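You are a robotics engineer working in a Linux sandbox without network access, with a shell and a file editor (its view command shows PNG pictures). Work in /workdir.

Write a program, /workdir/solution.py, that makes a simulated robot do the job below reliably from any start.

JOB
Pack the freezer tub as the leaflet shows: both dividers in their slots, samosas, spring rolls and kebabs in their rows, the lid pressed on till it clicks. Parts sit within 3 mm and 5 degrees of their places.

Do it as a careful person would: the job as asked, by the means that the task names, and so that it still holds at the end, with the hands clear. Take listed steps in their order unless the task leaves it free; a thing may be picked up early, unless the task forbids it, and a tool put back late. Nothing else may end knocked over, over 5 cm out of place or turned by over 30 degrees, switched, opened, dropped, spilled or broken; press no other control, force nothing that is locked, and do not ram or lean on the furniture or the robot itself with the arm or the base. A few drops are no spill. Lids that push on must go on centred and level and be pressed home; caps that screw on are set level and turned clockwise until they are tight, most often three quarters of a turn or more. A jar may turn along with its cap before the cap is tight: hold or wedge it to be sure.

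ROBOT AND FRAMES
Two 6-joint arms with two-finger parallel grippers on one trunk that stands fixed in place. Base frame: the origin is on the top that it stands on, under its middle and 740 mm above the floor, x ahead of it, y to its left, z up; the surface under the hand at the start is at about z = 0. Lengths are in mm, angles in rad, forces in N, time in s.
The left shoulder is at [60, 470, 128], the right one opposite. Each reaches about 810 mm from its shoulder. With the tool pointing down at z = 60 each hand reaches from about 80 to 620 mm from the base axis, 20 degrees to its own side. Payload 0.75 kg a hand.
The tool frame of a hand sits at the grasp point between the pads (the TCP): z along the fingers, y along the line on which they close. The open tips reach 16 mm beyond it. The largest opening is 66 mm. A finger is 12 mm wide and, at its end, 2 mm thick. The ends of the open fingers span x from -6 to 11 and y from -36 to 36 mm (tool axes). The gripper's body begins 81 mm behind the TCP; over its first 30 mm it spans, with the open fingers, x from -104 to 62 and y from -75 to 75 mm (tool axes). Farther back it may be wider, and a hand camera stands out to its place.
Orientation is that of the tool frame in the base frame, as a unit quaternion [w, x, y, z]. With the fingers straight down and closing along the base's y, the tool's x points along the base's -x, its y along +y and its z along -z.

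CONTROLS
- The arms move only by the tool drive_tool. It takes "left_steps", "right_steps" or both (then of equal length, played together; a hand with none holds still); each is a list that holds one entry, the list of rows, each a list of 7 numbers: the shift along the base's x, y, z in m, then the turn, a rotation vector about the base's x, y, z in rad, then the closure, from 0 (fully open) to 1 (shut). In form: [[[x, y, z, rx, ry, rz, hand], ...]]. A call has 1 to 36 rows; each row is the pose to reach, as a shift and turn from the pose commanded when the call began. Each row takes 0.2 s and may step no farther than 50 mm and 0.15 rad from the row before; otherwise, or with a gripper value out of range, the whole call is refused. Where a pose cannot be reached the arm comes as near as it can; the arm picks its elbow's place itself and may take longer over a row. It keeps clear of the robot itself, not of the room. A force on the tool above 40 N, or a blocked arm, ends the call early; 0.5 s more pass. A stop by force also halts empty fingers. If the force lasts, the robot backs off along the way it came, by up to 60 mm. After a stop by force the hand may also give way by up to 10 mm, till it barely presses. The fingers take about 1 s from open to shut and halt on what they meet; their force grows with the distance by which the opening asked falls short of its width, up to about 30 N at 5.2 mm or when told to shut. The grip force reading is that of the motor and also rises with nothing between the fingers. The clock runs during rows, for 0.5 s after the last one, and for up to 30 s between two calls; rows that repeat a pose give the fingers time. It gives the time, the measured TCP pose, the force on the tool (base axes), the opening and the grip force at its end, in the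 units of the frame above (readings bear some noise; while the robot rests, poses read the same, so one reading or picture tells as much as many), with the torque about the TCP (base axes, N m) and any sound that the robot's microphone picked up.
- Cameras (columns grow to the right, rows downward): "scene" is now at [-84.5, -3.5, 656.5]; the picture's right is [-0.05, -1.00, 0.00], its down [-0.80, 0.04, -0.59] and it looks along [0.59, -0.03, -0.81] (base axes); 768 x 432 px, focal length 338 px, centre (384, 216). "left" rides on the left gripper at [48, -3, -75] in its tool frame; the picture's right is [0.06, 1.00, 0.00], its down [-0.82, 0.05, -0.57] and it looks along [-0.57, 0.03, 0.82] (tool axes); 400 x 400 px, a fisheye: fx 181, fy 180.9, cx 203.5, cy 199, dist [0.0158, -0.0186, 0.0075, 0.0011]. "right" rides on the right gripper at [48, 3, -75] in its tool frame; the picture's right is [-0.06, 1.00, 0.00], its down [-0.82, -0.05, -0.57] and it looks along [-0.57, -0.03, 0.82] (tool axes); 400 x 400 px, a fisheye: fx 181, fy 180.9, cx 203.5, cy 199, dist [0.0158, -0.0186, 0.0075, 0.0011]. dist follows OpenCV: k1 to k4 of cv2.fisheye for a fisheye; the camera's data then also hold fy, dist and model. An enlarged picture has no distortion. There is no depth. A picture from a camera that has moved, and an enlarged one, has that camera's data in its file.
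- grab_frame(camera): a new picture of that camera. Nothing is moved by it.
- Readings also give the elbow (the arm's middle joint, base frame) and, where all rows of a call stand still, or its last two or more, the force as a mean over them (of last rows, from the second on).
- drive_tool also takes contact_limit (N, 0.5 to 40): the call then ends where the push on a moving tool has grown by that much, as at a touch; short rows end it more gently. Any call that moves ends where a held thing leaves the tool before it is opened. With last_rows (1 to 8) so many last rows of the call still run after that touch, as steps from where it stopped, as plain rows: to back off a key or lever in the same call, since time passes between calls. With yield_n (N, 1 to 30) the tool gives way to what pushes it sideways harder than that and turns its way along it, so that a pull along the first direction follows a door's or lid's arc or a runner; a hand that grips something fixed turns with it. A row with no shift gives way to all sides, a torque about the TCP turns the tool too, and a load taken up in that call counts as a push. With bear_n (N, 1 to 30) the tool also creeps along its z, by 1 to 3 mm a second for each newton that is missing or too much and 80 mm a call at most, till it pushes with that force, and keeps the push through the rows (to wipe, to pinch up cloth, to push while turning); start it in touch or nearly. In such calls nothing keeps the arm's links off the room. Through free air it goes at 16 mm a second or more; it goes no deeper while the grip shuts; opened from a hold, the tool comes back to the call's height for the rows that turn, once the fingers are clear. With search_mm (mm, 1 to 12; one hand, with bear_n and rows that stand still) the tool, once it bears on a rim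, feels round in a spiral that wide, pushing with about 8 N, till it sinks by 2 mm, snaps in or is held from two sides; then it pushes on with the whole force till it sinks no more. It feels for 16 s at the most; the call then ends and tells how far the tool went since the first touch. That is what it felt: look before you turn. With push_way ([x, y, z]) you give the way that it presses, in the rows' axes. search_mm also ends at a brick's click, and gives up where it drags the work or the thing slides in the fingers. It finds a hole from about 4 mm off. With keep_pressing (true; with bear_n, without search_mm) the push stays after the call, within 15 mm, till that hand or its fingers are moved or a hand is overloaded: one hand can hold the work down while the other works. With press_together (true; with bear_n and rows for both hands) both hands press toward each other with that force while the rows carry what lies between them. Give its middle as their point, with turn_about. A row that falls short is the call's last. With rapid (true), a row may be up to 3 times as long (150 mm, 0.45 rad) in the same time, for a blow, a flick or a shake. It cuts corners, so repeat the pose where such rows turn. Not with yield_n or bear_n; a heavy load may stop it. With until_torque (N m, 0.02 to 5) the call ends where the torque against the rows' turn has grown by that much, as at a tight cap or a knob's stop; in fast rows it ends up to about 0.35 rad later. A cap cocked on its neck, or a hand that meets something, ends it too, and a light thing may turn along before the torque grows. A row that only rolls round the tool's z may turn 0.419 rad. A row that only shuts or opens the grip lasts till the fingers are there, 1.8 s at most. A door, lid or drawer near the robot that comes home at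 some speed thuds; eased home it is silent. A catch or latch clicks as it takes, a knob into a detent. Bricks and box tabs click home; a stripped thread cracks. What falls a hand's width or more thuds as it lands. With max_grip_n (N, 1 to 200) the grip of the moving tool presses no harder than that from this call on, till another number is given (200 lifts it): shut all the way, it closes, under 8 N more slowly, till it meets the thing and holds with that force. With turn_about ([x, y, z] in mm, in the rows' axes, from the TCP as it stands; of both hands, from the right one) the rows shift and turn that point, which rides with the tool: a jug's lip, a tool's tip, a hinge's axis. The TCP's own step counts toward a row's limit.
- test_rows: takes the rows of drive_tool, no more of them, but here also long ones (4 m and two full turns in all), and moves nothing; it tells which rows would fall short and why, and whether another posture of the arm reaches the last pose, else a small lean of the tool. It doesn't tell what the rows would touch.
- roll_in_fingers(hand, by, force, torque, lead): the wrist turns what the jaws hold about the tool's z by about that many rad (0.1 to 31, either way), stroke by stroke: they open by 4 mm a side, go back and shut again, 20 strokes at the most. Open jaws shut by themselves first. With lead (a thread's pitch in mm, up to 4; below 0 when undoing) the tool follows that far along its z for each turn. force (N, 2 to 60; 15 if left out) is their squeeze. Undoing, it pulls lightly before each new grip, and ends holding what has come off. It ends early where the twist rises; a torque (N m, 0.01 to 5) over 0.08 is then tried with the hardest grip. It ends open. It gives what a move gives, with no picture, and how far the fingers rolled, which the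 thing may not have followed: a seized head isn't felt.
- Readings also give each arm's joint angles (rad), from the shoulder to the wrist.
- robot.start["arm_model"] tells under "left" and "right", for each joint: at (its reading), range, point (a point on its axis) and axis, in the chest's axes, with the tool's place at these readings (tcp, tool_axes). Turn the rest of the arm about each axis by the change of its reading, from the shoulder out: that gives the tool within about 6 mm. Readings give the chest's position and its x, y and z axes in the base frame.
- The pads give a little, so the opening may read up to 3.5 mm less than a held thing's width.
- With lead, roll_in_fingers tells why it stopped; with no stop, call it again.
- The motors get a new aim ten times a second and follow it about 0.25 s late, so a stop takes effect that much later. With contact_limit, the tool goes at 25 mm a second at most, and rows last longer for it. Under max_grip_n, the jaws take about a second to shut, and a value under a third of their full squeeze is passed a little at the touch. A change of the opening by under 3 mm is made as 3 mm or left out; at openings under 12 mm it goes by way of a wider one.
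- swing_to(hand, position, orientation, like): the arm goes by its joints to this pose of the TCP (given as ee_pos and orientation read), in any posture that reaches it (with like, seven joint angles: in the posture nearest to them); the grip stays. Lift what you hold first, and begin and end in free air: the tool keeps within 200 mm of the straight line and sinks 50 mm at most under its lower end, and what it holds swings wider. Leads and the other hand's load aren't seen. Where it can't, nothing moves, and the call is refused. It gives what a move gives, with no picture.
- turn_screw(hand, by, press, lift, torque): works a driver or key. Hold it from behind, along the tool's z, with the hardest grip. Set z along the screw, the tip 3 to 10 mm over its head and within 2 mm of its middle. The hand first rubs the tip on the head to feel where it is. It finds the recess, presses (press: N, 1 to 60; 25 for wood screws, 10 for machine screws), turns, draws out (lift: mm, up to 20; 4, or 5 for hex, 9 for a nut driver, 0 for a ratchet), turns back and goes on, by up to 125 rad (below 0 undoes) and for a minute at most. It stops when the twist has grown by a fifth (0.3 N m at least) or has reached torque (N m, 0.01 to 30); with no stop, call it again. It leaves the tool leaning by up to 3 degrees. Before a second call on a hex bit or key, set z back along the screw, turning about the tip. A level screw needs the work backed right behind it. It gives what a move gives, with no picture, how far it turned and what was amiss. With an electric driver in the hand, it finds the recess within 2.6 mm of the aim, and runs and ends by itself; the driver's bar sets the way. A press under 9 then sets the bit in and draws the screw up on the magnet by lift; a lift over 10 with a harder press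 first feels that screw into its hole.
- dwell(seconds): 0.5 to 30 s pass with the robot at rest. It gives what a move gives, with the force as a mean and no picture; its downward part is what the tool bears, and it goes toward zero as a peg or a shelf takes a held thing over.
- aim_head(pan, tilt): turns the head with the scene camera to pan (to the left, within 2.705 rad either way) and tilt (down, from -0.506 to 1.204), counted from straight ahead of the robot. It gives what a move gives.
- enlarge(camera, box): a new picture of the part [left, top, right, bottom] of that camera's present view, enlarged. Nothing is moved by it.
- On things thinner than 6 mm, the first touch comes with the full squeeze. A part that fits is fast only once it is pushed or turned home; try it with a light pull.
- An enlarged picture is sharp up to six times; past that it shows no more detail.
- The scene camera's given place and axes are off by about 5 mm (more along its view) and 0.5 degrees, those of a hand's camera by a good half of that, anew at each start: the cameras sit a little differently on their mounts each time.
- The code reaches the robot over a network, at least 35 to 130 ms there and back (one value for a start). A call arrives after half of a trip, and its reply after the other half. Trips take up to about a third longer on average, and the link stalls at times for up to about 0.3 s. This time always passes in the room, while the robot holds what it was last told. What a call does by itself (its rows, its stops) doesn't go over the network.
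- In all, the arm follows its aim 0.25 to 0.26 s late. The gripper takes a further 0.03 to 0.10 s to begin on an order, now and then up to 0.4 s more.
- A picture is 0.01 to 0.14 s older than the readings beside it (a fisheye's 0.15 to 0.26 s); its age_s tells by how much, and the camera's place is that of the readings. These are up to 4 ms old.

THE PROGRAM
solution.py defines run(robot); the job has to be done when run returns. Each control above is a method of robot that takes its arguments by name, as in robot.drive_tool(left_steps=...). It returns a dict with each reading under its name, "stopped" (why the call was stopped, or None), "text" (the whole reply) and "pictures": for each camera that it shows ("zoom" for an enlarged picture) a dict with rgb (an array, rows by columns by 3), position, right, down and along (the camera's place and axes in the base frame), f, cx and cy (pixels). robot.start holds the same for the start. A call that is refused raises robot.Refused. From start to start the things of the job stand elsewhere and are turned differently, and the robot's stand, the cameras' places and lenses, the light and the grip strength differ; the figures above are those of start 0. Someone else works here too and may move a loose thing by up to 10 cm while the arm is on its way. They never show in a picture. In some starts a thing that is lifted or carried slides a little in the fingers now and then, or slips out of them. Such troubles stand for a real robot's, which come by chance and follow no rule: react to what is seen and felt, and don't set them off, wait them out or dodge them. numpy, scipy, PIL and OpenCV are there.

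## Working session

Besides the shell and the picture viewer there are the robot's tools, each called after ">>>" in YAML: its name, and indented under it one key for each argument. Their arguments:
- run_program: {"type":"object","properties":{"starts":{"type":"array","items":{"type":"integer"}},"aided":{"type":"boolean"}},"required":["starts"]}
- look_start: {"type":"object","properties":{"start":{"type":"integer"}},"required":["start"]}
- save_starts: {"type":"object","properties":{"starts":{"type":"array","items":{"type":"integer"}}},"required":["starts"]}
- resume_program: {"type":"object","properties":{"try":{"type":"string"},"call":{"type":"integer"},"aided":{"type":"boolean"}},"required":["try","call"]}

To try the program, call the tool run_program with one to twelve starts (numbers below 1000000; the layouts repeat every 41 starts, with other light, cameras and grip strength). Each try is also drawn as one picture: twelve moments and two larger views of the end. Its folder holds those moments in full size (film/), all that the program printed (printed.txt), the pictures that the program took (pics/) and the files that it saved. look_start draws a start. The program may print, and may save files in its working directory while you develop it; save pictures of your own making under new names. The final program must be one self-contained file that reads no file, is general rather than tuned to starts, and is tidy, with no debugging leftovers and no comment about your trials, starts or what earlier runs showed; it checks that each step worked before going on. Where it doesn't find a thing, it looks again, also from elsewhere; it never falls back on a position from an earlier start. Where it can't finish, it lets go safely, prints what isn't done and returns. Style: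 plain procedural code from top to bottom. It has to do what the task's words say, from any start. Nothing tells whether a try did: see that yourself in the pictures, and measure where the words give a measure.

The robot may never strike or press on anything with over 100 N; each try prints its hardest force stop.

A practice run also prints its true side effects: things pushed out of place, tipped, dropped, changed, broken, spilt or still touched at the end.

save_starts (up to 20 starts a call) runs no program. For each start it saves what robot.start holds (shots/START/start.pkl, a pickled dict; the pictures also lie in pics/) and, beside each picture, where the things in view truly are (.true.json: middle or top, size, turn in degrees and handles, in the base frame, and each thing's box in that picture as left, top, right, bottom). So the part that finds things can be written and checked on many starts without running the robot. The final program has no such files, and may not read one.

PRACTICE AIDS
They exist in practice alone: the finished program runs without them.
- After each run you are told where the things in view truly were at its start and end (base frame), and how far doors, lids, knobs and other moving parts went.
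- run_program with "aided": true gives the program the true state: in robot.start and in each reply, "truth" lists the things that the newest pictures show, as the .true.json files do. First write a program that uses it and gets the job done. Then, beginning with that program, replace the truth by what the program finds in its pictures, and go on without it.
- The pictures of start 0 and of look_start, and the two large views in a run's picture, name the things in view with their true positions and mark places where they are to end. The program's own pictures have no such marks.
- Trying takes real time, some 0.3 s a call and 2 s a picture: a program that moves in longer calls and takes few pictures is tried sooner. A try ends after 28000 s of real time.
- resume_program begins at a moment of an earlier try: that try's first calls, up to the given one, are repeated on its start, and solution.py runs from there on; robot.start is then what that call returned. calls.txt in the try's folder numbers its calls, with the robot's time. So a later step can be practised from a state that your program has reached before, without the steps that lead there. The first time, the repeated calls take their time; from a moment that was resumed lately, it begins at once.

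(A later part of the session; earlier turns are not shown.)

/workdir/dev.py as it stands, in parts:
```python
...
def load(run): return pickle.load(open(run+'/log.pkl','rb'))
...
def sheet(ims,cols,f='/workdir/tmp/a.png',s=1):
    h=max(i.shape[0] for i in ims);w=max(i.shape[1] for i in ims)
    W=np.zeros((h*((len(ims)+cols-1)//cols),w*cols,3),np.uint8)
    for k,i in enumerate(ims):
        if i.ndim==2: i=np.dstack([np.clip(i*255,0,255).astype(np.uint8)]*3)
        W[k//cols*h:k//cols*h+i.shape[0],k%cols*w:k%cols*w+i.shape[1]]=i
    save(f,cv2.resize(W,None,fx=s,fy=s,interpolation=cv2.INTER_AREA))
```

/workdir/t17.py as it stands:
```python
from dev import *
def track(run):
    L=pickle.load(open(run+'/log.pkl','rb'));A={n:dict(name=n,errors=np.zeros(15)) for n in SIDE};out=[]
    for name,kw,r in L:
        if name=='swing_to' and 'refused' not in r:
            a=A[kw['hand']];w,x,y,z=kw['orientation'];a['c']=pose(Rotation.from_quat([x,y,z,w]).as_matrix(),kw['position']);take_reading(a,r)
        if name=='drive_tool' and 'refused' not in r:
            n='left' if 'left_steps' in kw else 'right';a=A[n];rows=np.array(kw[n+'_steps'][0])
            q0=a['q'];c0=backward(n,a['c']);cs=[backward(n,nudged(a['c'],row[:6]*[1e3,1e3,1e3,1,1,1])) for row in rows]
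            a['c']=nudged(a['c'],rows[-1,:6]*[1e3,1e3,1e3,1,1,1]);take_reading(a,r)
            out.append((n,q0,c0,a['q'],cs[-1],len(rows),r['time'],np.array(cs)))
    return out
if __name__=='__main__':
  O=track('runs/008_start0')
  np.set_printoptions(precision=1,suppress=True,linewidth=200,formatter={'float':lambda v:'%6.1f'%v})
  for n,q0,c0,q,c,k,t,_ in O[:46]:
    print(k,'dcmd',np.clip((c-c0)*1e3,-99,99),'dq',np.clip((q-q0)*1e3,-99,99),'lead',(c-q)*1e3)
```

```bash
cd /workdir && cat src/c_things.py src/d_arm.py src/e_motion.py src/f_setup.py
```

```text
# ---------------------------------------------------------------- the parts
# The tub's frame has its origin under its middle, x toward the far wall and y toward the samosas.
# A food's and a divider's frame has its origin in the middle of it; the lid's lies under its middle.

MAT_X, MAT_Y, MAT_TOP = 170.0, 430.0, 12.0
TUB_X, TUB_Y, TUB_TOP, TUB_WALL, TUB_FLOOR = 112.7, 134.7, 42.0, 2.3, 2.5
SLOTS = (49.0, -56.0)
RIBS = [(x, 61, 121) for x in (-36, 36)] + [(x, *y) for x in (-54, 0, 54) for y in ((-43.5, 36.5), (-123, -67))]
DIVIDER = box_points((-109.5, 109.5), (-1.5, 1.5), (-18, 18))


def rounded(outline, height, power, inset):
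    """A convex body with this outline at half its height, which draws in toward the top and the bottom."""
    angles = np.linspace(-np.pi / 2, np.pi / 2, 9)
    bend = lambda values: np.sign(values) * np.abs(values) ** (2 / power)
    return np.vstack([np.c_[outline * (1 - np.array(inset) * (1 - bend(np.cos(angle)))),
                            np.full(len(outline), height / 2 * bend(np.sin(angle)))] for angle in angles])


def rounded_polygon(corners, radius):
    angles = np.arange(24) * np.pi / 12
    ways = np.c_[np.cos(angles + 0.13), np.sin(angles + 0.13)]
    return np.array(corners)[(ways @ np.array(corners).T).argmax(1)] + radius * ways


def samosa_points(reach=29.6, radius=3.6, power=1.64, inset=0.32):
    return rounded(rounded_polygon([reach * about_z(k * 2 * np.pi / 3)[:2, 0] for k in range(3)], radius), 21, power, inset)


def roll_points(length=39.0, width=13.6, radius=5.6, power=2.2, end=0.09, inset=0.84):
    corners = list(itertools.product((radius - length, length - radius), (radius - width, width - radius)))
    return rounded(rounded_polygon(corners, radius), 23, power, (end, inset))


def kebab_points(radius=20.6, power=3.1, inset=0.58):
    return rounded(rounded_polygon([(0, 0)], radius), 18, power, inset)


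def slab(half_x, half_y, radius, layers):
    """A box with round corners, built of layers that are each given by their height and inset."""
    corners = list(itertools.product((radius - half_x, half_x - radius), (radius - half_y, half_y - radius)))
    return np.vstack([np.c_[rounded_polygon(corners, radius - inset), np.full(24, z)] for z, inset in layers])


MAT = slab(MAT_X, MAT_Y, 5, [(0, 4), (1.2, 1.4), (4, 0), (8, 0), (10.8, 1.2), (12, 4)])
TUB = slab(TUB_X, TUB_Y, 7, [(0, 4), (1.2, 1.2), (4, 0), (TUB_TOP, 0)])
TUB_RIM = rectangle(TUB_X, TUB_Y, TUB_TOP, 8, 4)


def mat_outline(M):
    return [("mat", silhouette(MAT, M, 240))]


def tub_outline(M):
    return [("bright", silhouette(TUB, M, 240))]


def rim_outline(M):
    return [("bright", TUB_RIM)]


# ---------------------------------------------------------------- the hand, in its tool frame

TIP, TIP_MIDDLE = 15.8, 3.5
MOUNT = {name: pose(Rotation.from_matrix([[0.0585 * side, -0.8162, -0.5748], [0.9983, 0.0483 * side, 0.033 * side],
                                          [0.0009 * side, -0.5757, 0.8177]]).as_matrix(), (47.7, -2.3 * side, -75.6))
         for name, side in SIDE.items()}
PALM = block(box_points((-104, 20), (-75, 75), (-200, -66)))


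def finger_points(opening, side, length=75.0):
    """One finger: a wedge that widens from its tip upward."""
    return np.vstack([box_points((-1.4 - 0.362 * h, 8.5 + 0.2 * h),
                                 side * (opening / 2 + np.array([0.1 * h, 1.6 + 0.44 * h])), (TIP - h,)) for h in (0, length)])


def hand_blocks(opening):
    return [PALM] + [block(finger_points(opening, side)) for side in (1, -1)]


# ---------------------------------------------------------------- what an arm's readings mean
# An arm is a dict. Its "errors" are the offsets of its joints, of the hand on the wrist and of its base.

ERROR_SPREAD = np.array([0.025] * 6 + [4, 4, 4, 0.02, 0.02, 0.02] + [6, 6, 2])


def true_pose(arm, q, errors=None):
    errors = arm["errors"] if errors is None else errors
    return pose(place=errors[12:]) @ forward(arm["name"], q + errors[:6]) @ small_pose(errors[6:12])


def joints_for(arm, T):
    errors = arm["errors"]
    return backward(arm["name"], pose(place=-errors[12:]) @ T @ inv(small_pose(errors[6:12]))) - errors[:6]


def fit_mount(arm, pictures):
    """Where the hand's camera sits, from pictures of the fingers at different openings."""
    spread = np.array([3, 3, 3, 0.004, 0.004, 0.004])
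    nominal = MOUNT[arm["name"]]
    pictures = [dict(picture, eye=nominal, blocks=[]) for picture in pictures for side in (1, -1)]
    places = [pose(np.diag([1.0, side, 1.0]), (0, side * picture["opening"] / 2, 0))
              for picture, side in zip(pictures, itertools.cycle((1, -1)))]

    def outline(M):
        edges = silhouette(finger_points(0, 1, 45), M)
        return [("dark", edges[edges[:, 2] > TIP - 38])]

    x, share = align([(picture, outline) for picture in pictures], lambda x: [inv(nudged(nominal, x * spread)) @ T for T in places],
                        np.zeros(6), (8, 6, 4, 2, 1, 0.5))
    return nudged(nominal, x * spread), share


def aimed(picture, marks):
    """The camera's pose, turned so that the landmarks' outlines lie best on the picture's edges."""
    turns = Rotation.from_rotvec(rad(list(itertools.product(np.arange(-8, 8.1, 1), repeat=3)))).as_matrix()
    score = np.zeros(len(turns))
    for outline, T in marks:
        M = inv(picture["eye"]) @ T
        (name, edges), = outline(M)
        edges = edges[~hidden(picture["eye"][:3, 3], apply(T, edges[:, :3]), picture["blocks"], 4)][::3]
        rays = unit(apply(M, edges[:, :3]))
        out = unit(np.cross(rays, edges[:, 3:] @ M[:3, :3].T))
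        soft = cv2.GaussianBlur(cue(picture, name), (0, 0), 1.5)
        inner, outer = (project(picture, (rays + shift * out) @ turns) for shift in (-0.02, 0.02))
        score += ((sample(soft, inner) - sample(soft, outer)).clip(0, 0.8) * in_view(picture, outer)).sum(1)
    return picture["eye"] @ pose(turns[score.argmax()])


def fit_errors(arm, pictures, marks):
    """The arm's errors, from pictures of landmarks taken at known joint angles, and the share of them found."""
    def eyes(x):
        return [true_pose(arm, picture["q"], x * ERROR_SPREAD) @ arm["mount"] for picture in pictures]

    def misses(x):
        return np.concatenate([x] + [difference(eye, seen) * [0.3, 0.3, 0.3, 100, 100, 100] for eye, seen in zip(eyes(x), sighted)])

    sighted, spread = [], np.array([8, 8, 8, 0.02, 0.02, 0.02])
    for picture in pictures:
        eye = aimed(picture, marks)
        x, _ = align([(picture, outline) for outline, _ in marks],
                     lambda x: [inv(nudged(eye, x * spread)) @ T for _, T in marks], np.zeros(6), (10, 8, 6, 4, 3))
        sighted.append(nudged(eye, x * spread))
    x = least_squares(misses, np.zeros(len(ERROR_SPREAD)), loss="soft_l1", max_nfev=30).x
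    x, share = align([(picture, outline) for picture in pictures for outline, _ in marks],
                     lambda x: [inv(eye) @ T for eye in eyes(x) for _, T in marks], x, (6, 4, 3, 2, 1.5))
    return x * ERROR_SPREAD, share


# ---------------------------------------------------------------- moving an arm
# The joints are soft and stick: one moves only while its command leads it by a certain angle.
# So each row carries that lead, and what is still missing after a move is learnt as a "trim".

FULL_OPENING = 66.0


def take_reading(arm, reply):
    name = arm["name"]
    w, x, y, z = reply[name + "_orientation"]
    read = pose(Rotation.from_quat([x, y, z, w]).as_matrix(), reply[name + "_ee_pos"])
    q = np.array(reply[name + "_joint angles"])[[0, 1, 3, 4, 5, 6]] * joint_signs(name)
    arm["q"] = q + np.linalg.lstsq(jacobian(name, q), difference(read, forward(name, q)), rcond=1e-5)[0]
    arm["tool"] = true_pose(arm, arm["q"])
    arm["opening"] = reply[name + "_gripper_width"]
    arm["force"] = np.array(reply[name + "_force"])


def joint_signs(name):
    return np.array([-SIDE[name], 1, 1, -SIDE[name], 1, -SIDE[name]])


def lead(q, ways):
    """How far the command lies from joints that move these ways (each -1, 0 or 1)."""
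    reach = (UPPER_ARM @ about_y(q[1])[0] + FOREARM * np.sin(q[1] + q[2])) / 500
    sag = np.array([0, -20 * reach, -8, 0, 0, 0])
    friction = np.array([2.4, 3 + 12 * reach, 13, 3.5, 4, 2.5])
    return (sag + ways * friction) / 1000


def swing(robot, arm, T):
    """Go to a pose in free air, in the usual posture; the command is known exactly after it."""
    q = joints_for(arm, T)
    arm["command"] = forward(arm["name"], q)
    x, y, z, w = Rotation.from_matrix(arm["command"][:3, :3]).as_quat()
    like = np.insert(q * joint_signs(arm["name"]), 2, 0)
    take_reading(arm, robot.swing_to(hand=arm["name"], position=arm["command"][:3, 3].tolist(),
                                     orientation=[w, x, y, z], like=like.tolist()))
    arm["ways"], arm["trim"] = np.zeros(6), np.zeros((3, 6))


def send(robot, arm, commands, closures, **options):
    """Play commanded poses and closures as rows, in as many calls as it takes. False if the robot stopped."""
    rows = []
    for command, closure in zip(commands, closures):
        last = rows[-1][0] if rows else arm["command"]
        step = difference(command, last)
        parts = int(max(norm(step[:3]) / 45, norm(step[3:]) / 0.14)) + 1
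        rows += [(nudged(last, step * (part + 1) / parts), closure) for part in range(parts)]
    for first in range(0, len(rows), 36):
        batch = rows[first:first + 36]
        steps = [[*(difference(command, arm["command"]) * [1e-3, 1e-3, 1e-3, 1, 1, 1]).tolist(), float(closure)]
                 for command, closure in batch]
        reply = robot.drive_tool(**{arm["name"] + "_steps": [steps]}, **options)
        take_reading(arm, reply)
        arm["command"], arm["closure"], arm["reply"] = *batch[-1], reply
        if reply["stopped"]:
            arm["command"] = forward(arm["name"], arm["q"] + lead(arm["q"], 0))
            arm["ways"], arm["trim"] = np.zeros(6), np.zeros((3, 6))
            return False
    return True


def follow(robot, arm, path, learn=True, **options):
    """Lead the joints through a list of angles."""
    start = last = arm["q"]
    commands, joints = [], np.arange(6)
    for q in path:
        arm["ways"] = np.where(np.abs(q - last) > 2e-4, np.sign(q - last), arm["ways"])
        trim = arm["trim"][arm["ways"].astype(int), joints]
        commands.append(forward(arm["name"], q + lead(q, arm["ways"]) + trim))
        moving, last = np.abs(q - last) > 2e-4, q
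    done = send(robot, arm, commands + commands[-1:], itertools.repeat(arm["closure"]), **options)
    if done and learn:
        arm["trim"][arm["ways"].astype(int), joints] += (last - arm["q"]).clip(-0.01, 0.01) * moving
    return done


def straight(arm, T, step=12.0, start=None):
    """Joint angles along the straight line to T; the last steps are short."""
    start = arm["tool"] if start is None else start
    way = difference(T, start)
    count = int(max(norm(way[:3]) / step, norm(way[3:]) / 0.08)) + 1
    shares = np.r_[np.arange(1, count), count - 0.4, count] / count
    return [joints_for(arm, nudged(start, way * share)) for share in shares]


def settle(robot, arm, T, close=0.4, level=1.0, tries=4):
    """Bring the tool to T: to within close (mm) sideways and level in height. The wrist makes the finest moves."""
    for _ in range(tries):
        miss = difference(T, arm["tool"])
        if norm(miss[:2]) < close and abs(miss[2]) < level and abs(miss[5]) < 0.004 and norm(miss[3:5]) < 0.015:
            return True
        slopes = jacobian(arm["name"], arm["q"] + arm["errors"][:6])
        step = np.r_[0, 0, 0, np.linalg.solve(slopes[[0, 1, 5], 3:], miss[[0, 1, 5]])]
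        left = miss - slopes @ step
        if abs(left[2]) > level or norm(left[3:5]) > 0.015:
            step = joints_for(arm, T) - arm["q"]
        if not follow(robot, arm, [arm["q"] + step * (np.abs(step) > 6e-4)]):
            break
    return norm(difference(T, arm["tool"])[:3]) < 2 * max(close, level)


def set_opening(robot, arm, opening, force=200, rows=2):
    send(robot, arm, [arm["command"]] * rows, itertools.repeat(1 - opening / FULL_OPENING), max_grip_n=force)


# ---------------------------------------------------------------- taking pictures

def hand_picture(robot, arm, box=None):
    reply = robot.enlarge(camera=arm["name"], box=box) if box else robot.grab_frame(camera=arm["name"])
    return dict(next(iter(reply["pictures"].values())), eye=arm["tool"] @ arm["mount"], cast=arm["cast"], range=110,
                q=arm["q"], opening=arm["opening"], blocks=moved_blocks(arm["tool"], hand_blocks(arm["opening"])))


def box_around(picture, points, least=0):
    """The part of a camera's view that shows these points."""
    pixels = pixels_of(picture, points)
    middle, half = (pixels.max(0) + pixels.min(0)) / 2, np.maximum(np.ptp(pixels, axis=0), least) / 2
    size = np.array(picture["rgb"].shape[1::-1])
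    return [int(value) for value in np.r_[(middle - half).clip(0, size - 30), (middle + half).clip(30, size)]]


def scene_picture(robot, scene, points):
    zoom = robot.enlarge(camera="scene", box=box_around(scene, points))["pictures"]["zoom"]
    return dict(zoom, eye=scene["eye"], cast=scene["cast"], range=750, blocks=[])


# ---------------------------------------------------------------- calibration

def rest_pose(arm):
    return pose(pointing_down(), (300, SIDE[arm["name"]] * 560, 200))


def new_arm(robot, name):
    arm = {"name": name, "errors": np.zeros(len(ERROR_SPREAD)), "mount": MOUNT[name], "cast": WOOD, "closure": 0.0}
    swing(robot, arm, rest_pose(arm))
    return arm


def find_mat(picture):
    """The mat is the largest bluish patch on the table."""
    scale, corner = 4.0, np.array([60.0, -800.0])
    red, yellow, _ = colours(picture["rgb"], 1.0)
    blue = dict(picture, blue=ramp(red + yellow - picture["cast"].sum(), -0.5, -0.6).astype(np.float32))
    view = np.nan_to_num(top_view(blue, "mat", MAT_TOP, corner, (150, 400), scale))
    best, found = -np.inf, None
    for yaw in rad(np.arange(-6, 7, 2)):
        ring = np.vstack([rectangle(MAT_X + gap, MAT_Y + gap, 0, 10, 12)[:, :3] for gap in (-10, 10)])
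        spots = np.round(apply(flat_pose(0, 0, 0, yaw), ring)[:, :2] / scale).astype(int)
        kernel = np.zeros(np.ptp(spots, axis=0) + 1, np.float32)
        kernel[tuple((spots - spots.min(0)).T)] = np.where((np.abs(ring[:, :2]) < [MAT_X, MAT_Y]).all(1), 1, -1)
        score = cv2.matchTemplate(view, kernel, cv2.TM_CCORR)
        if score.max() > best:
            spot = corner + (np.unravel_index(score.argmax(), score.shape) - spots.min(0)) * scale
            best, found = score.max(), flat_pose(*spot, 0, yaw)
    return found


def tub_picture(robot, scene, tub):
    return scene_picture(robot, scene, apply(tub, box_points((-135, 135), (-160, 160), (0, 50))))


def search_tub(picture, middle):
    yaws = rad(np.arange(-30, 31, 2))
    return raised(find_rectangle(picture, "bright", (TUB_X, TUB_Y), MAT_TOP + TUB_TOP, middle, yaws, 2, 2), MAT_TOP)


def calibrate_scene(robot):
    """The scene camera's place, corrected so that the mat and the tub's rim are level and at their heights."""
    robot.aim_head(pan=0.0, tilt=1.0)
    scene = robot.grab_frame(camera="scene")["pictures"]["scene"]
    axes = Rotation.from_matrix(np.c_[scene["right"], scene["down"], scene["along"]]).as_matrix()
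    scene = dict(scene, eye=pose(axes, scene["position"]), cast=colour_cast(scene["rgb"]), range=750, blocks=[])
    mat = find_mat(scene)
    tub = search_tub(scene, mat[:3, 3])
    halves = [scene_picture(robot, scene, apply(mat, box_points((-230, 200), (0, side * 470), (0,)))) for side in (1, -1)]
    views = [(picture, mat_outline) for picture in halves] + [(tub_picture(robot, scene, tub), rim_outline)]

    def corrected(x):
        return (nudged(scene["eye"], np.r_[0, 0, 8 * x[0], 0.01 * x[1:3], 0]),
                nudged(mat, np.r_[15 * x[3:5], 0, 0, 0, 0.03 * x[5]]), nudged(tub, np.r_[15 * x[6:8], 0, 0, 0, 0.03 * x[8]]))

    def placed(x):
        eye, *things = corrected(x)
        return [inv(eye) @ things[k] for k in (0, 0, 1)]

    x, share = align(views, placed, np.zeros(9), (6, 6, 4, 3, 2, 1.5))
    eye, mat, tub = corrected(x)
    return dict(scene, eye=eye), mat, tub, share
```

```bash
cd /workdir && cat build.sh tap.py dev.py x2.py
```

```text
#!/bin/sh
# build.sh [extra files]  -> solution.py
cd /workdir && cat src/[a-z]_*.py "$@" > solution.py && python -m py_compile solution.py


# ---- development only
import pickle,time,traceback
class Tap:
    def __init__(s,robot): s.r=robot;s.start=robot.start;s.Refused=robot.Refused;s.log=[('start',{},s.thin(robot.start))];s.truth=robot.start.get('truth');s.n=0
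    def thin(s,r): return dict(r,pictures={k:{a:b for a,b in v.items() if a!='rgb'} for k,v in r.get('pictures',{}).items()})
    def __getattr__(s,name):
        def call(**kw):
            try: r=getattr(s.r,name)(**kw)
            except s.Refused as e:
                s.log.append((name,kw,{'refused':str(e)}));raise
            s.log.append((name,kw,s.thin(r)))
            if r.get('truth'): s.truth=r['truth']
            if r.get('pictures'): s.n+=1
            if r.get('stopped'): print('   STOPPED call',len(s.log)-1,r['stopped'])
            return r
        return call
_run=run
def run(robot):
    global TAP
    TAP=Tap(robot)
    try: _run(TAP)
    except Exception: print(traceback.format_exc()[-1500:])
    finally: pickle.dump(TAP.log,open('log.pkl','wb'));print('calls',len(TAP.log),'pics',TAP.n,'cpu',round(time.process_time()))
import pickle,glob,sys,time
import numpy as np
np.set_printoptions(precision=2,suppress=True,linewidth=170)
for f in sorted(glob.glob('/workdir/src/[a-z]_*.py')): exec(compile(open(f).read(),f,'exec'))
def load(run): return pickle.load(open(run+'/log.pkl','rb'))
def save(f,im): cv2.imwrite(f,np.ascontiguousarray(im[...,::-1]))
def given(c):
    u,_,v=np.linalg.svd(np.c_[c['right'],c['down'],c['along']]);return pose(u@v,c['position'])
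def draw(p,items,s=1,gain=1):
    im=cv2.resize(np.clip(p['rgb']*float(gain),0,255).astype(np.uint8),None,fx=s,fy=s,interpolation=cv2.INTER_CUBIC)
    for outline,T in items:
        M=inv(p['eye'])@T
        for name,e in outline(M):
            P=apply(T,e[:,:3]);h=hidden(p['eye'][:3,3],P,p['blocks'],1)
            for q,hh in zip(pixels_of(p,P),h):
                if abs(q).max()<3000: cv2.circle(im,tuple(int(v) for v in((q+.5)*s-.5).round()),1,(0,0,255) if hh else (255,0,0),-1)
    return im
def sheet(ims,cols,f='/workdir/tmp/a.png',s=1):
    h=max(i.shape[0] for i in ims);w=max(i.shape[1] for i in ims)
    W=np.zeros((h*((len(ims)+cols-1)//cols),w*cols,3),np.uint8)
    for k,i in enumerate(ims):
        if i.ndim==2: i=np.dstack([np.clip(i*255,0,255).astype(np.uint8)]*3)
        W[k//cols*h:k//cols*h+i.shape[0],k%cols*w:k%cols*w+i.shape[1]]=i
    save(f,cv2.resize(W,None,fx=s,fy=s,interpolation=cv2.INTER_AREA))
def run(robot):
    np.set_printoptions(precision=1,suppress=True,linewidth=170,formatter={'float':lambda v:'%5.1f'%v})
    arm=new_arm(robot,'right');out=open('o.txt','w')
    def show(tag): print(tag,(backward('right',arm['command'])-arm['q'])*1e3,'q',(arm['q']-q0)*1e3,difference(arm['tool'],T)[:3],file=out)
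    T=pose(pointing_down(),(400,-120,130));q0=joints_for(arm,T)
    follow(robot,arm,straight(arm,raised(T,40),30))
    follow(robot,arm,straight(arm,T));show('move ')
    for k in range(4): take_reading(arm,robot.dwell(seconds=1));show('dwell')
    for k in range(5): send(robot,arm,[arm['command']],[0]);show('zero1')
    for k in range(3): send(robot,arm,[arm['command']]*8,[0]*8);show('zero8')
    for k in range(2): take_reading(arm,robot.dwell(seconds=1));show('dwell')
    c=backward('right',arm['command'])
    for k in range(8):
        c[4]+=0.002;send(robot,arm,[forward('right',c)],[0]);show('pit+2')
    for k in range(8):
        c[4]-=0.002;send(robot,arm,[forward('right',c)],[0]);show('pit-2')
    for k in range(8):
        send(robot,arm,[nudged(arm['command'],np.r_[0,0.5,0,0,0,0])],[0]);show('y+0.5')
    for k in range(3): set_opening(robot,arm,50-10*k);show('grip ')
    out.close()
```

View /workdir/start0/pics/000_scene.png

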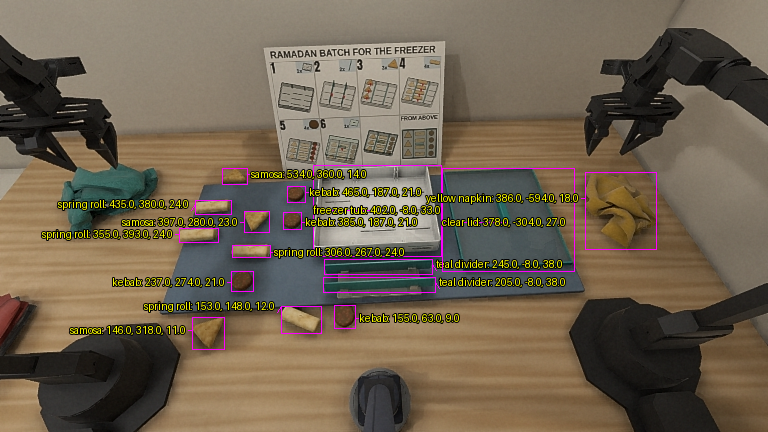

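```bash
cd /workdir && ls runs runs/009* shots/0 shots/0/pics; python -c "
import json
d=json.load(open('shots/0/pics/000_scene.true.json'))
for t in d['things']: print(t)
"; cat x1.py; cat src/collect.py | head -70
```

```text
runs:
002_start0
003_start3
004_start0
005_start0
005_start2
006_start0
006_start6
007_start0
007_start10
007_start13
007_start15
007_start19
007_start8
008_start0
008_start10
009_start0

runs/009_start0:
calls.txt
film
film.png
log.pkl
o.txt
pics
printed.txt
solution.py

shots/0:
pics
start.pkl

shots/0/pics:
000_left.json
000_left.png
000_left.true.json
000_right.json
000_right.png
000_right.true.json
000_scene.json
000_scene.png
000_scene.true.json
{'name': 'freezer tub', 'centre': [402.0, -8.0, 33.0], 'size': [270.0, 226.0, 42.0], 'yaw': -90.0, 'tilt': 0, 'foot_top_z': [12.0, 54.0], 'box': [313, 165, 441, 256]}
{'name': 'teal divider', 'centre': [245.0, -8.0, 38.0], 'size': [219.0, 3.0, 36.0], 'yaw': -90.0, 'tilt': 0, 'foot_top_z': [20.0, 56.0], 'box': [324, 259, 432, 274]}
{'name': 'teal divider', 'centre': [205.0, -8.0, 38.0], 'size': [219.0, 3.0, 36.0], 'yaw': -90.0, 'tilt': 0, 'foot_top_z': [20.0, 56.0], 'box': [323, 277, 435, 292]}
{'name': 'samosa', 'centre': [146.0, 318.0, 11.0], 'size': [60.0, 53.0, 21.0], 'yaw': -133.0, 'tilt': 0, 'foot_top_z': [0.0, 21.0], 'box': [192, 317, 224, 349]}
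{'name': 'samosa', 'centre': [397.0, 280.0, 23.0], 'size': [60.0, 53.0, 21.0], 'yaw': -31.0, 'tilt': 0, 'foot_top_z': [12.0, 33.0], 'box': [244, 211, 269, 232]}
{'name': 'samosa', 'centre': [534.0, 360.0, 14.0], 'size': [60.0, 53.0, 21.0], 'yaw': 36.0, 'tilt': 13, 'foot_top_z': [-2.0, 31.0], 'box': [222, 168, 247, 184]}
{'name': 'spring roll', 'centre': [435.0, 380.0, 24.0], 'size': [78.0, 27.0, 23.0], 'yaw': -87.0, 'tilt': 0, 'foot_top_z': [12.0, 35.0], 'box': [195, 200, 231, 214]}
{'name': 'spring roll', 'centre': [355.0, 393.0, 24.0], 'size': [78.0, 27.0, 23.0], 'yaw': -88.0, 'tilt': 0, 'foot_top_z': [12.0, 35.0], 'box': [179, 228, 218, 242]}
{'name': 'spring roll', 'centre': [153.0, 148.0, 12.0], 'size': [78.0, 27.0, 23.0], 'yaw': -115.0, 'tilt': 0, 'foot_top_z': [0.0, 23.0], 'box': [281, 306, 321, 333]}
{'name': 'spring roll', 'centre': [306.0, 267.0, 24.0], 'size': [78.0, 27.0, 23.0], 'yaw': -93.0, 'tilt': 0, 'foot_top_z': [12.0, 35.0], 'box': [232, 245, 270, 257]}
{'name': 'kebab', 'centre': [465.0, 187.0, 21.0], 'size': [41.0, 41.0, 18.0], 'yaw': -90.0, 'tilt': 0, 'foot_top_z': [12.0, 30.0], 'box': [287, 186, 305, 202]}
{'name': 'kebab', 'centre': [385.0, 187.0, 21.0], 'size': [41.0, 41.0, 18.0], 'yaw': -20.0, 'tilt': 0, 'foot_top_z': [12.0, 30.0], 'box': [283, 212, 301, 229]}
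{'name': 'kebab', 'centre': [155.0, 63.0, 9.0], 'size': [41.0, 41.0, 18.0], 'yaw': 179.0, 'tilt': 0, 'foot_top_z': [0.0, 18.0], 'box': [334, 305, 355, 328]}
{'name': 'kebab', 'centre': [237.0, 274.0, 21.0], 'size': [41.0, 41.0, 18.0], 'yaw': -31.0, 'tilt': 0, 'foot_top_z': [12.0, 30.0], 'box': [231, 271, 253, 291]}
{'name': 'clear lid', 'centre': [378.0, -304.0, 27.0], 'size': [278.0, 234.0, 29.0], 'yaw': 0.0, 'tilt': 0, 'foot_top_z': [12.0, 41.0], 'box': [442, 168, 574, 271]}
{'name': 'yellow napkin', 'centre': [386.0, -594.0, 18.0], 'corners': [[276.0, -567.0, 5.0], [483.0, -660.0, 1.0], [501.0, -579.0, 2.0], [272.0, -558.0, 13.0]], 'top_z': 78.0, 'own_corners': [[355.0, -617.0, 1.0], [272.0, -558.0, 13.0], [461.0, -622.0, 18.0], [483.0, -660.0, 1.0]], 'lies_open': 0.2, 'box': [585, 172, 656, 249]}
def run(robot):
    np.set_printoptions(precision=1,suppress=True,linewidth=170)
    arms={n:new_arm(robot,n) for n in SIDE}
    scene,mat,tub,share=calibrate_scene(robot)
    print(mat[:3,3],np.degrees(yaw_of(mat)),tub[:3,3],np.degrees(yaw_of(tub)),share)
    rng=np.random.default_rng(1)
    for n,arm in arms.items():
        out=[]
        for k in range(8):
            while 1:
                T=pose(pointing_down(rng.uniform(-1.5,1.5),rng.uniform(-.15,.15,2)),(rng.uniform(150,440),SIDE[n]*rng.uniform(0,350),150))
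                if 200<norm(T[:3,3]-T[:3,2]*HAND-SHOULDER[n])<585: break
            follow(robot,arm,straight(arm,raised(T,15),30)+straight(arm,T,12,raised(T,15)))
            e=[difference(T,arm['tool'])[:3]];c=len(robot.log)
            settle(robot,arm,T);e+=[len(robot.log)-c,difference(T,arm['tool'])[:3]]
            for dz in(-25,-45):
                T2=raised(T,dz);follow(robot,arm,straight(arm,T2));e+=[difference(T2,arm['tool'])[:3]]
            c=len(robot.log);settle(robot,arm,T2);e+=[len(robot.log)-c,difference(T2,arm['tool'])[:3]]
            T2=nudged(T2,np.r_[rng.normal(0,1,2),0,0,0,0]);c=len(robot.log);settle(robot,arm,T2);e+=[len(robot.log)-c,difference(T2,arm['tool'])[:3]]
            print(*e)
            follow(robot,arm,straight(arm,raised(T,15)))
        follow(robot,arm,straight(arm,rest_pose(arm),30))
import pickle
LOG=[];S={};CMD={}
def keep(r,tag='',**kw):
    if 'left_ee_pos' in r: S['r']=r
    LOG.append((tag,dict(r,cmd=dict(CMD),**kw)))
    return r
def quat(R): x,y,z,w=Rotation.from_matrix(R).as_quat();return [float(w),float(x),float(y),float(z)]
def swing(robot,a,T):
    CMD[a]=T
    r=keep(robot.swing_to(hand=a,position=[float(v) for v in T[:3,3]],orientation=quat(T[:3,:3])),'swing',arm=a)
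    print(a,T[:3,3],r[a+'_ee_pos'],r[a+'_orientation'],r['time'])
def cmd(robot,a,T,g=0,hold=0,tag='',step=45,**kw):
    e=difference(T,CMD[a]);n=int(max(1,np.ceil(norm(e[:3])/step),np.ceil(norm(e[3:])/0.14)))
    rows=[[float(x) for x in np.r_[e[:3]*i/n/1000,e[3:]*i/n,g]] for i in range(1,n+1)]
    rows+=[rows[-1]]*hold
    CMD[a]=T
    return keep(robot.drive_tool(**{a+'_steps':[rows]},**kw),tag,arm=a)
def zoom(robot,cam,P,tag):
    d=np.array(P,float)-cam['position'];z=d@cam['along']
    u=cam['cx']+cam['f']*(d@cam['right'])/z;v=cam['cy']+cam['f']*(d@cam['down'])/z
    keep(robot.enlarge(camera='scene',box=[int(max(0,u.min())),int(max(0,v.min())),int(min(768,u.max())),int(min(432,v.max()))]),tag)
def corners(x0,x1,y0,y1,z0=0,z1=30): return list(itertools.product((x0,x1),(y0,y1),(z0,z1)))
def run(robot):
    keep(robot.start,'start')
    truth=robot.start['truth']
    tub=np.array([o['centre'] for o in truth if o['name']=='freezer tub'][0])
    for a in SIDE: swing(robot,a,pose(pointing_down(),[300,SIDE[a]*560,220]))
    keep(robot.aim_head(pan=0.0,tilt=1.0),'head')
    cam=keep(robot.grab_frame(camera='scene'),'scene')['pictures']['scene']
    zoom(robot,cam,corners(tub[0]-135,tub[0]+135,tub[1]-160,tub[1]+160,12,54),'tub')
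    for x0,x1 in((60,340),(320,620)):
        for y0,y1 in((-560,-170),(-200,190),(160,540)):
            zoom(robot,cam,corners(x0,x1,y0,y1),'tile')
    for a in SIDE:
        s=SIDE[a]
        first=True
        for dx,dy,z,yaw,lean in ((-40,0,170,0,(0,0)),(-60,40,120,0,(0,0)),(-20,70,130,-60,(0,0)),(-50,-10,130,50,(0,0)),(10,30,120,0,(-15,10)),(-30,70,110,-100,(0,0))):
            y=tub[1]+s*dy
            if a=='left': y=max(y,10+dy)
            T=pose(pointing_down(rad(s*yaw),rad([s*lean[0],lean[1]])),[tub[0]+dx,y,z])
            while not norm(T[:3,3]-T[:3,2]*HAND-SHOULDER[a])<585: T[1,3]+=s*5
            cmd(robot,a,T,tag='move',hold=1)
            keep(robot.grab_frame(camera=a),'cal',arm=a)
            if first:
                keep(robot.enlarge(camera=a,box=[110,110,290,290]),'fing',arm=a)
                cmd(robot,a,T,g=0.6,hold=4,tag='move')
                keep(robot.enlarge(camera=a,box=[110,110,290,290]),'fing',arm=a)
                first=False
        if a=='left':
            foods=[o for o in truth if o['name'] in('samosa','spring roll','kebab')]
            foods.sort(key=lambda o:-(o['tilt']>5)*2-(o['foot_top_z'][0]<5)-0.1*(o['name']!='kebab'))
            for o in foods[:5]+foods[-1:]:
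                T=pose(pointing_down(),np.array(o['centre'])+[0,0,60]);T[0,3]=min(T[0,3],520);T[1,3]=max(T[1,3],-20)
                cmd(robot,a,raised(CMD[a],max(0,130-CMD[a][2,3])),tag='move')
                cmd(robot,a,pose(T[:3,:3],[T[0,3],T[1,3],130]),tag='move')
                cmd(robot,a,T,tag='move',hold=1)
                keep(robot.grab_frame(camera=a),'foodf',arm=a,obj=o)
                keep(robot.enlarge(camera=a,box=[120,60,290,230]),'food',arm=a,obj=o)
            cmd(robot,a,raised(CMD[a],80),tag='move')
        cmd(robot,a,pose(pointing_down(),[300,SIDE[a]*560,220]),tag='move')
    pickle.dump(LOG,open('log.pkl','wb'))
```

```bash
cd /workdir && cat t14.py; cat t19.py | head -40; cat > t20.py <<'E'
from dev import *
ims=[]
for s in (0,13,19):
    L=load(f'runs/007_start{s}')
    k=0
    for tag,r in L:
        if tag in('cal','fing','food','foodf'):
            p=next(iter(r['pictures'].values()))
            if (tag=='cal' and k in(0,9+12)) or (tag=='fing' and k==1) or (tag in('food','foodf') and k in(8,9)): ims.append(p['rgb'])
            k+=1
print(len(ims));sheet(ims,5,s=0.7)
E
python t20.py
```

```text
from dev import *
OUT=pickle.load(open('tmp/O.pkl','rb'));ims=[]
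SH={'samosa':(samosa_points(),'pastry'),'spring roll':(roll_points(),'pastry'),'kebab':(kebab_points(),'meat')}
for (s,a),(arm,P) in OUT.items():
    ps=P['cal'];tb=[[o for o in p['truth'] if o['name']=='freezer tub'][0] for p in ps]
    o=tb[-1];tub=flat_pose(*o['centre'][:2],12,rad(o['yaw']+90))
    print(o['centre'],o['yaw'])
    ps=[p for p,t in zip(ps,tb) if t['centre']==o['centre']]
    for p in ps:
        T=true_pose(arm,p['q']);p['eye']=T@arm['mount'];p['blocks']=moved_blocks(T,hand_blocks(p['opening']))
    mat=flat_pose(350,{0:0,8:-100,10:-100,13:-50,15:0,19:-137}[s],0);t0=time.time();arm['errors'],sh=fit_errors(arm,ps,[(tub_outline,tub),(mat_outline,mat)]);e=arm['errors']
    print(s,a,len(ps),round(sh,2),np.degrees(e[:6]),e[6:9],np.degrees(e[9:12]),e[12:],round(time.time()-t0,1))
    for p in ps+P['food']:
        T=true_pose(arm,p['q']);p['eye']=T@arm['mount'];p['blocks']=moved_blocks(T,hand_blocks(p['opening']))
    print('   views',*[(lambda T,sh:'%s %.2f'%(np.round(difference(T,tub)[:3],1),sh))(*locate([p],tub_outline,tub,np.array([2,2,2,.004,.004,.01]),(3,2,1))) for p in ps])
    if s in(13,19): ims+=[draw(p,[(tub_outline,tub),(mat_outline,mat)]) for p in ps[:3]]
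    for p in P['food']:
        o=p['obj']
        if o['tilt']>3 and o['tilt']<170: continue
        pts,c=SH[o['name']]
        T0=flat_pose(*o['centre'],rad(o['yaw']+(90 if o['name']=='samosa' else 0)))
        if o['name']=='samosa': T0=T0@flat_pose(-7.2,0,0)
        T,sh=locate([p],lambda M:[(c,silhouette(pts,M))],T0,np.array([8,8,8,.002,.002,.1]),(12,8,5,3,2,1))
        print('   ',o['name'],o['centre'],difference(T,T0)[:3],round(sh,2))
sheet(ims,4)
pickle.dump(OUT,open('tmp/O2.pkl','wb'))
from t17 import *
np.set_printoptions(precision=1,suppress=True,linewidth=200)
for runs in (['008_start0'],['008_start10'],['007_start%d'%s for s in()]):
  for n in SIDE:
    O=[o for r in runs for o in track('runs/'+r) if o[0]==n and o[5]>2]
    if not O: continue
    print(runs,n,len(O))
    for j in range(6):
        X=[];Y=[]
        for _,q0,c0,q,c,k,t,cs in O:
            d=cs[-1][j]-cs[-4][j]
            if abs(d)<0.004 or abs(q[j]-q0[j])<.01: continue
            s=np.sign(cs[-1][j]-cs[-3][j]);r=(UPPER_ARM @ about_y(q[1])[0] + FOREARM * np.sin(q[1] + q[2])) / 500-.9
            X.append([1,r,s,s*r]);Y.append((c-q)[j]*1e3)
        X=np.array(X);Y=np.array(Y);b=np.linalg.solve(X.T@X+np.diag([0,.1,0.01,.1]),X.T@Y);print('  ',j,len(Y),b,(Y-X@b).std().round(1))
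12
```

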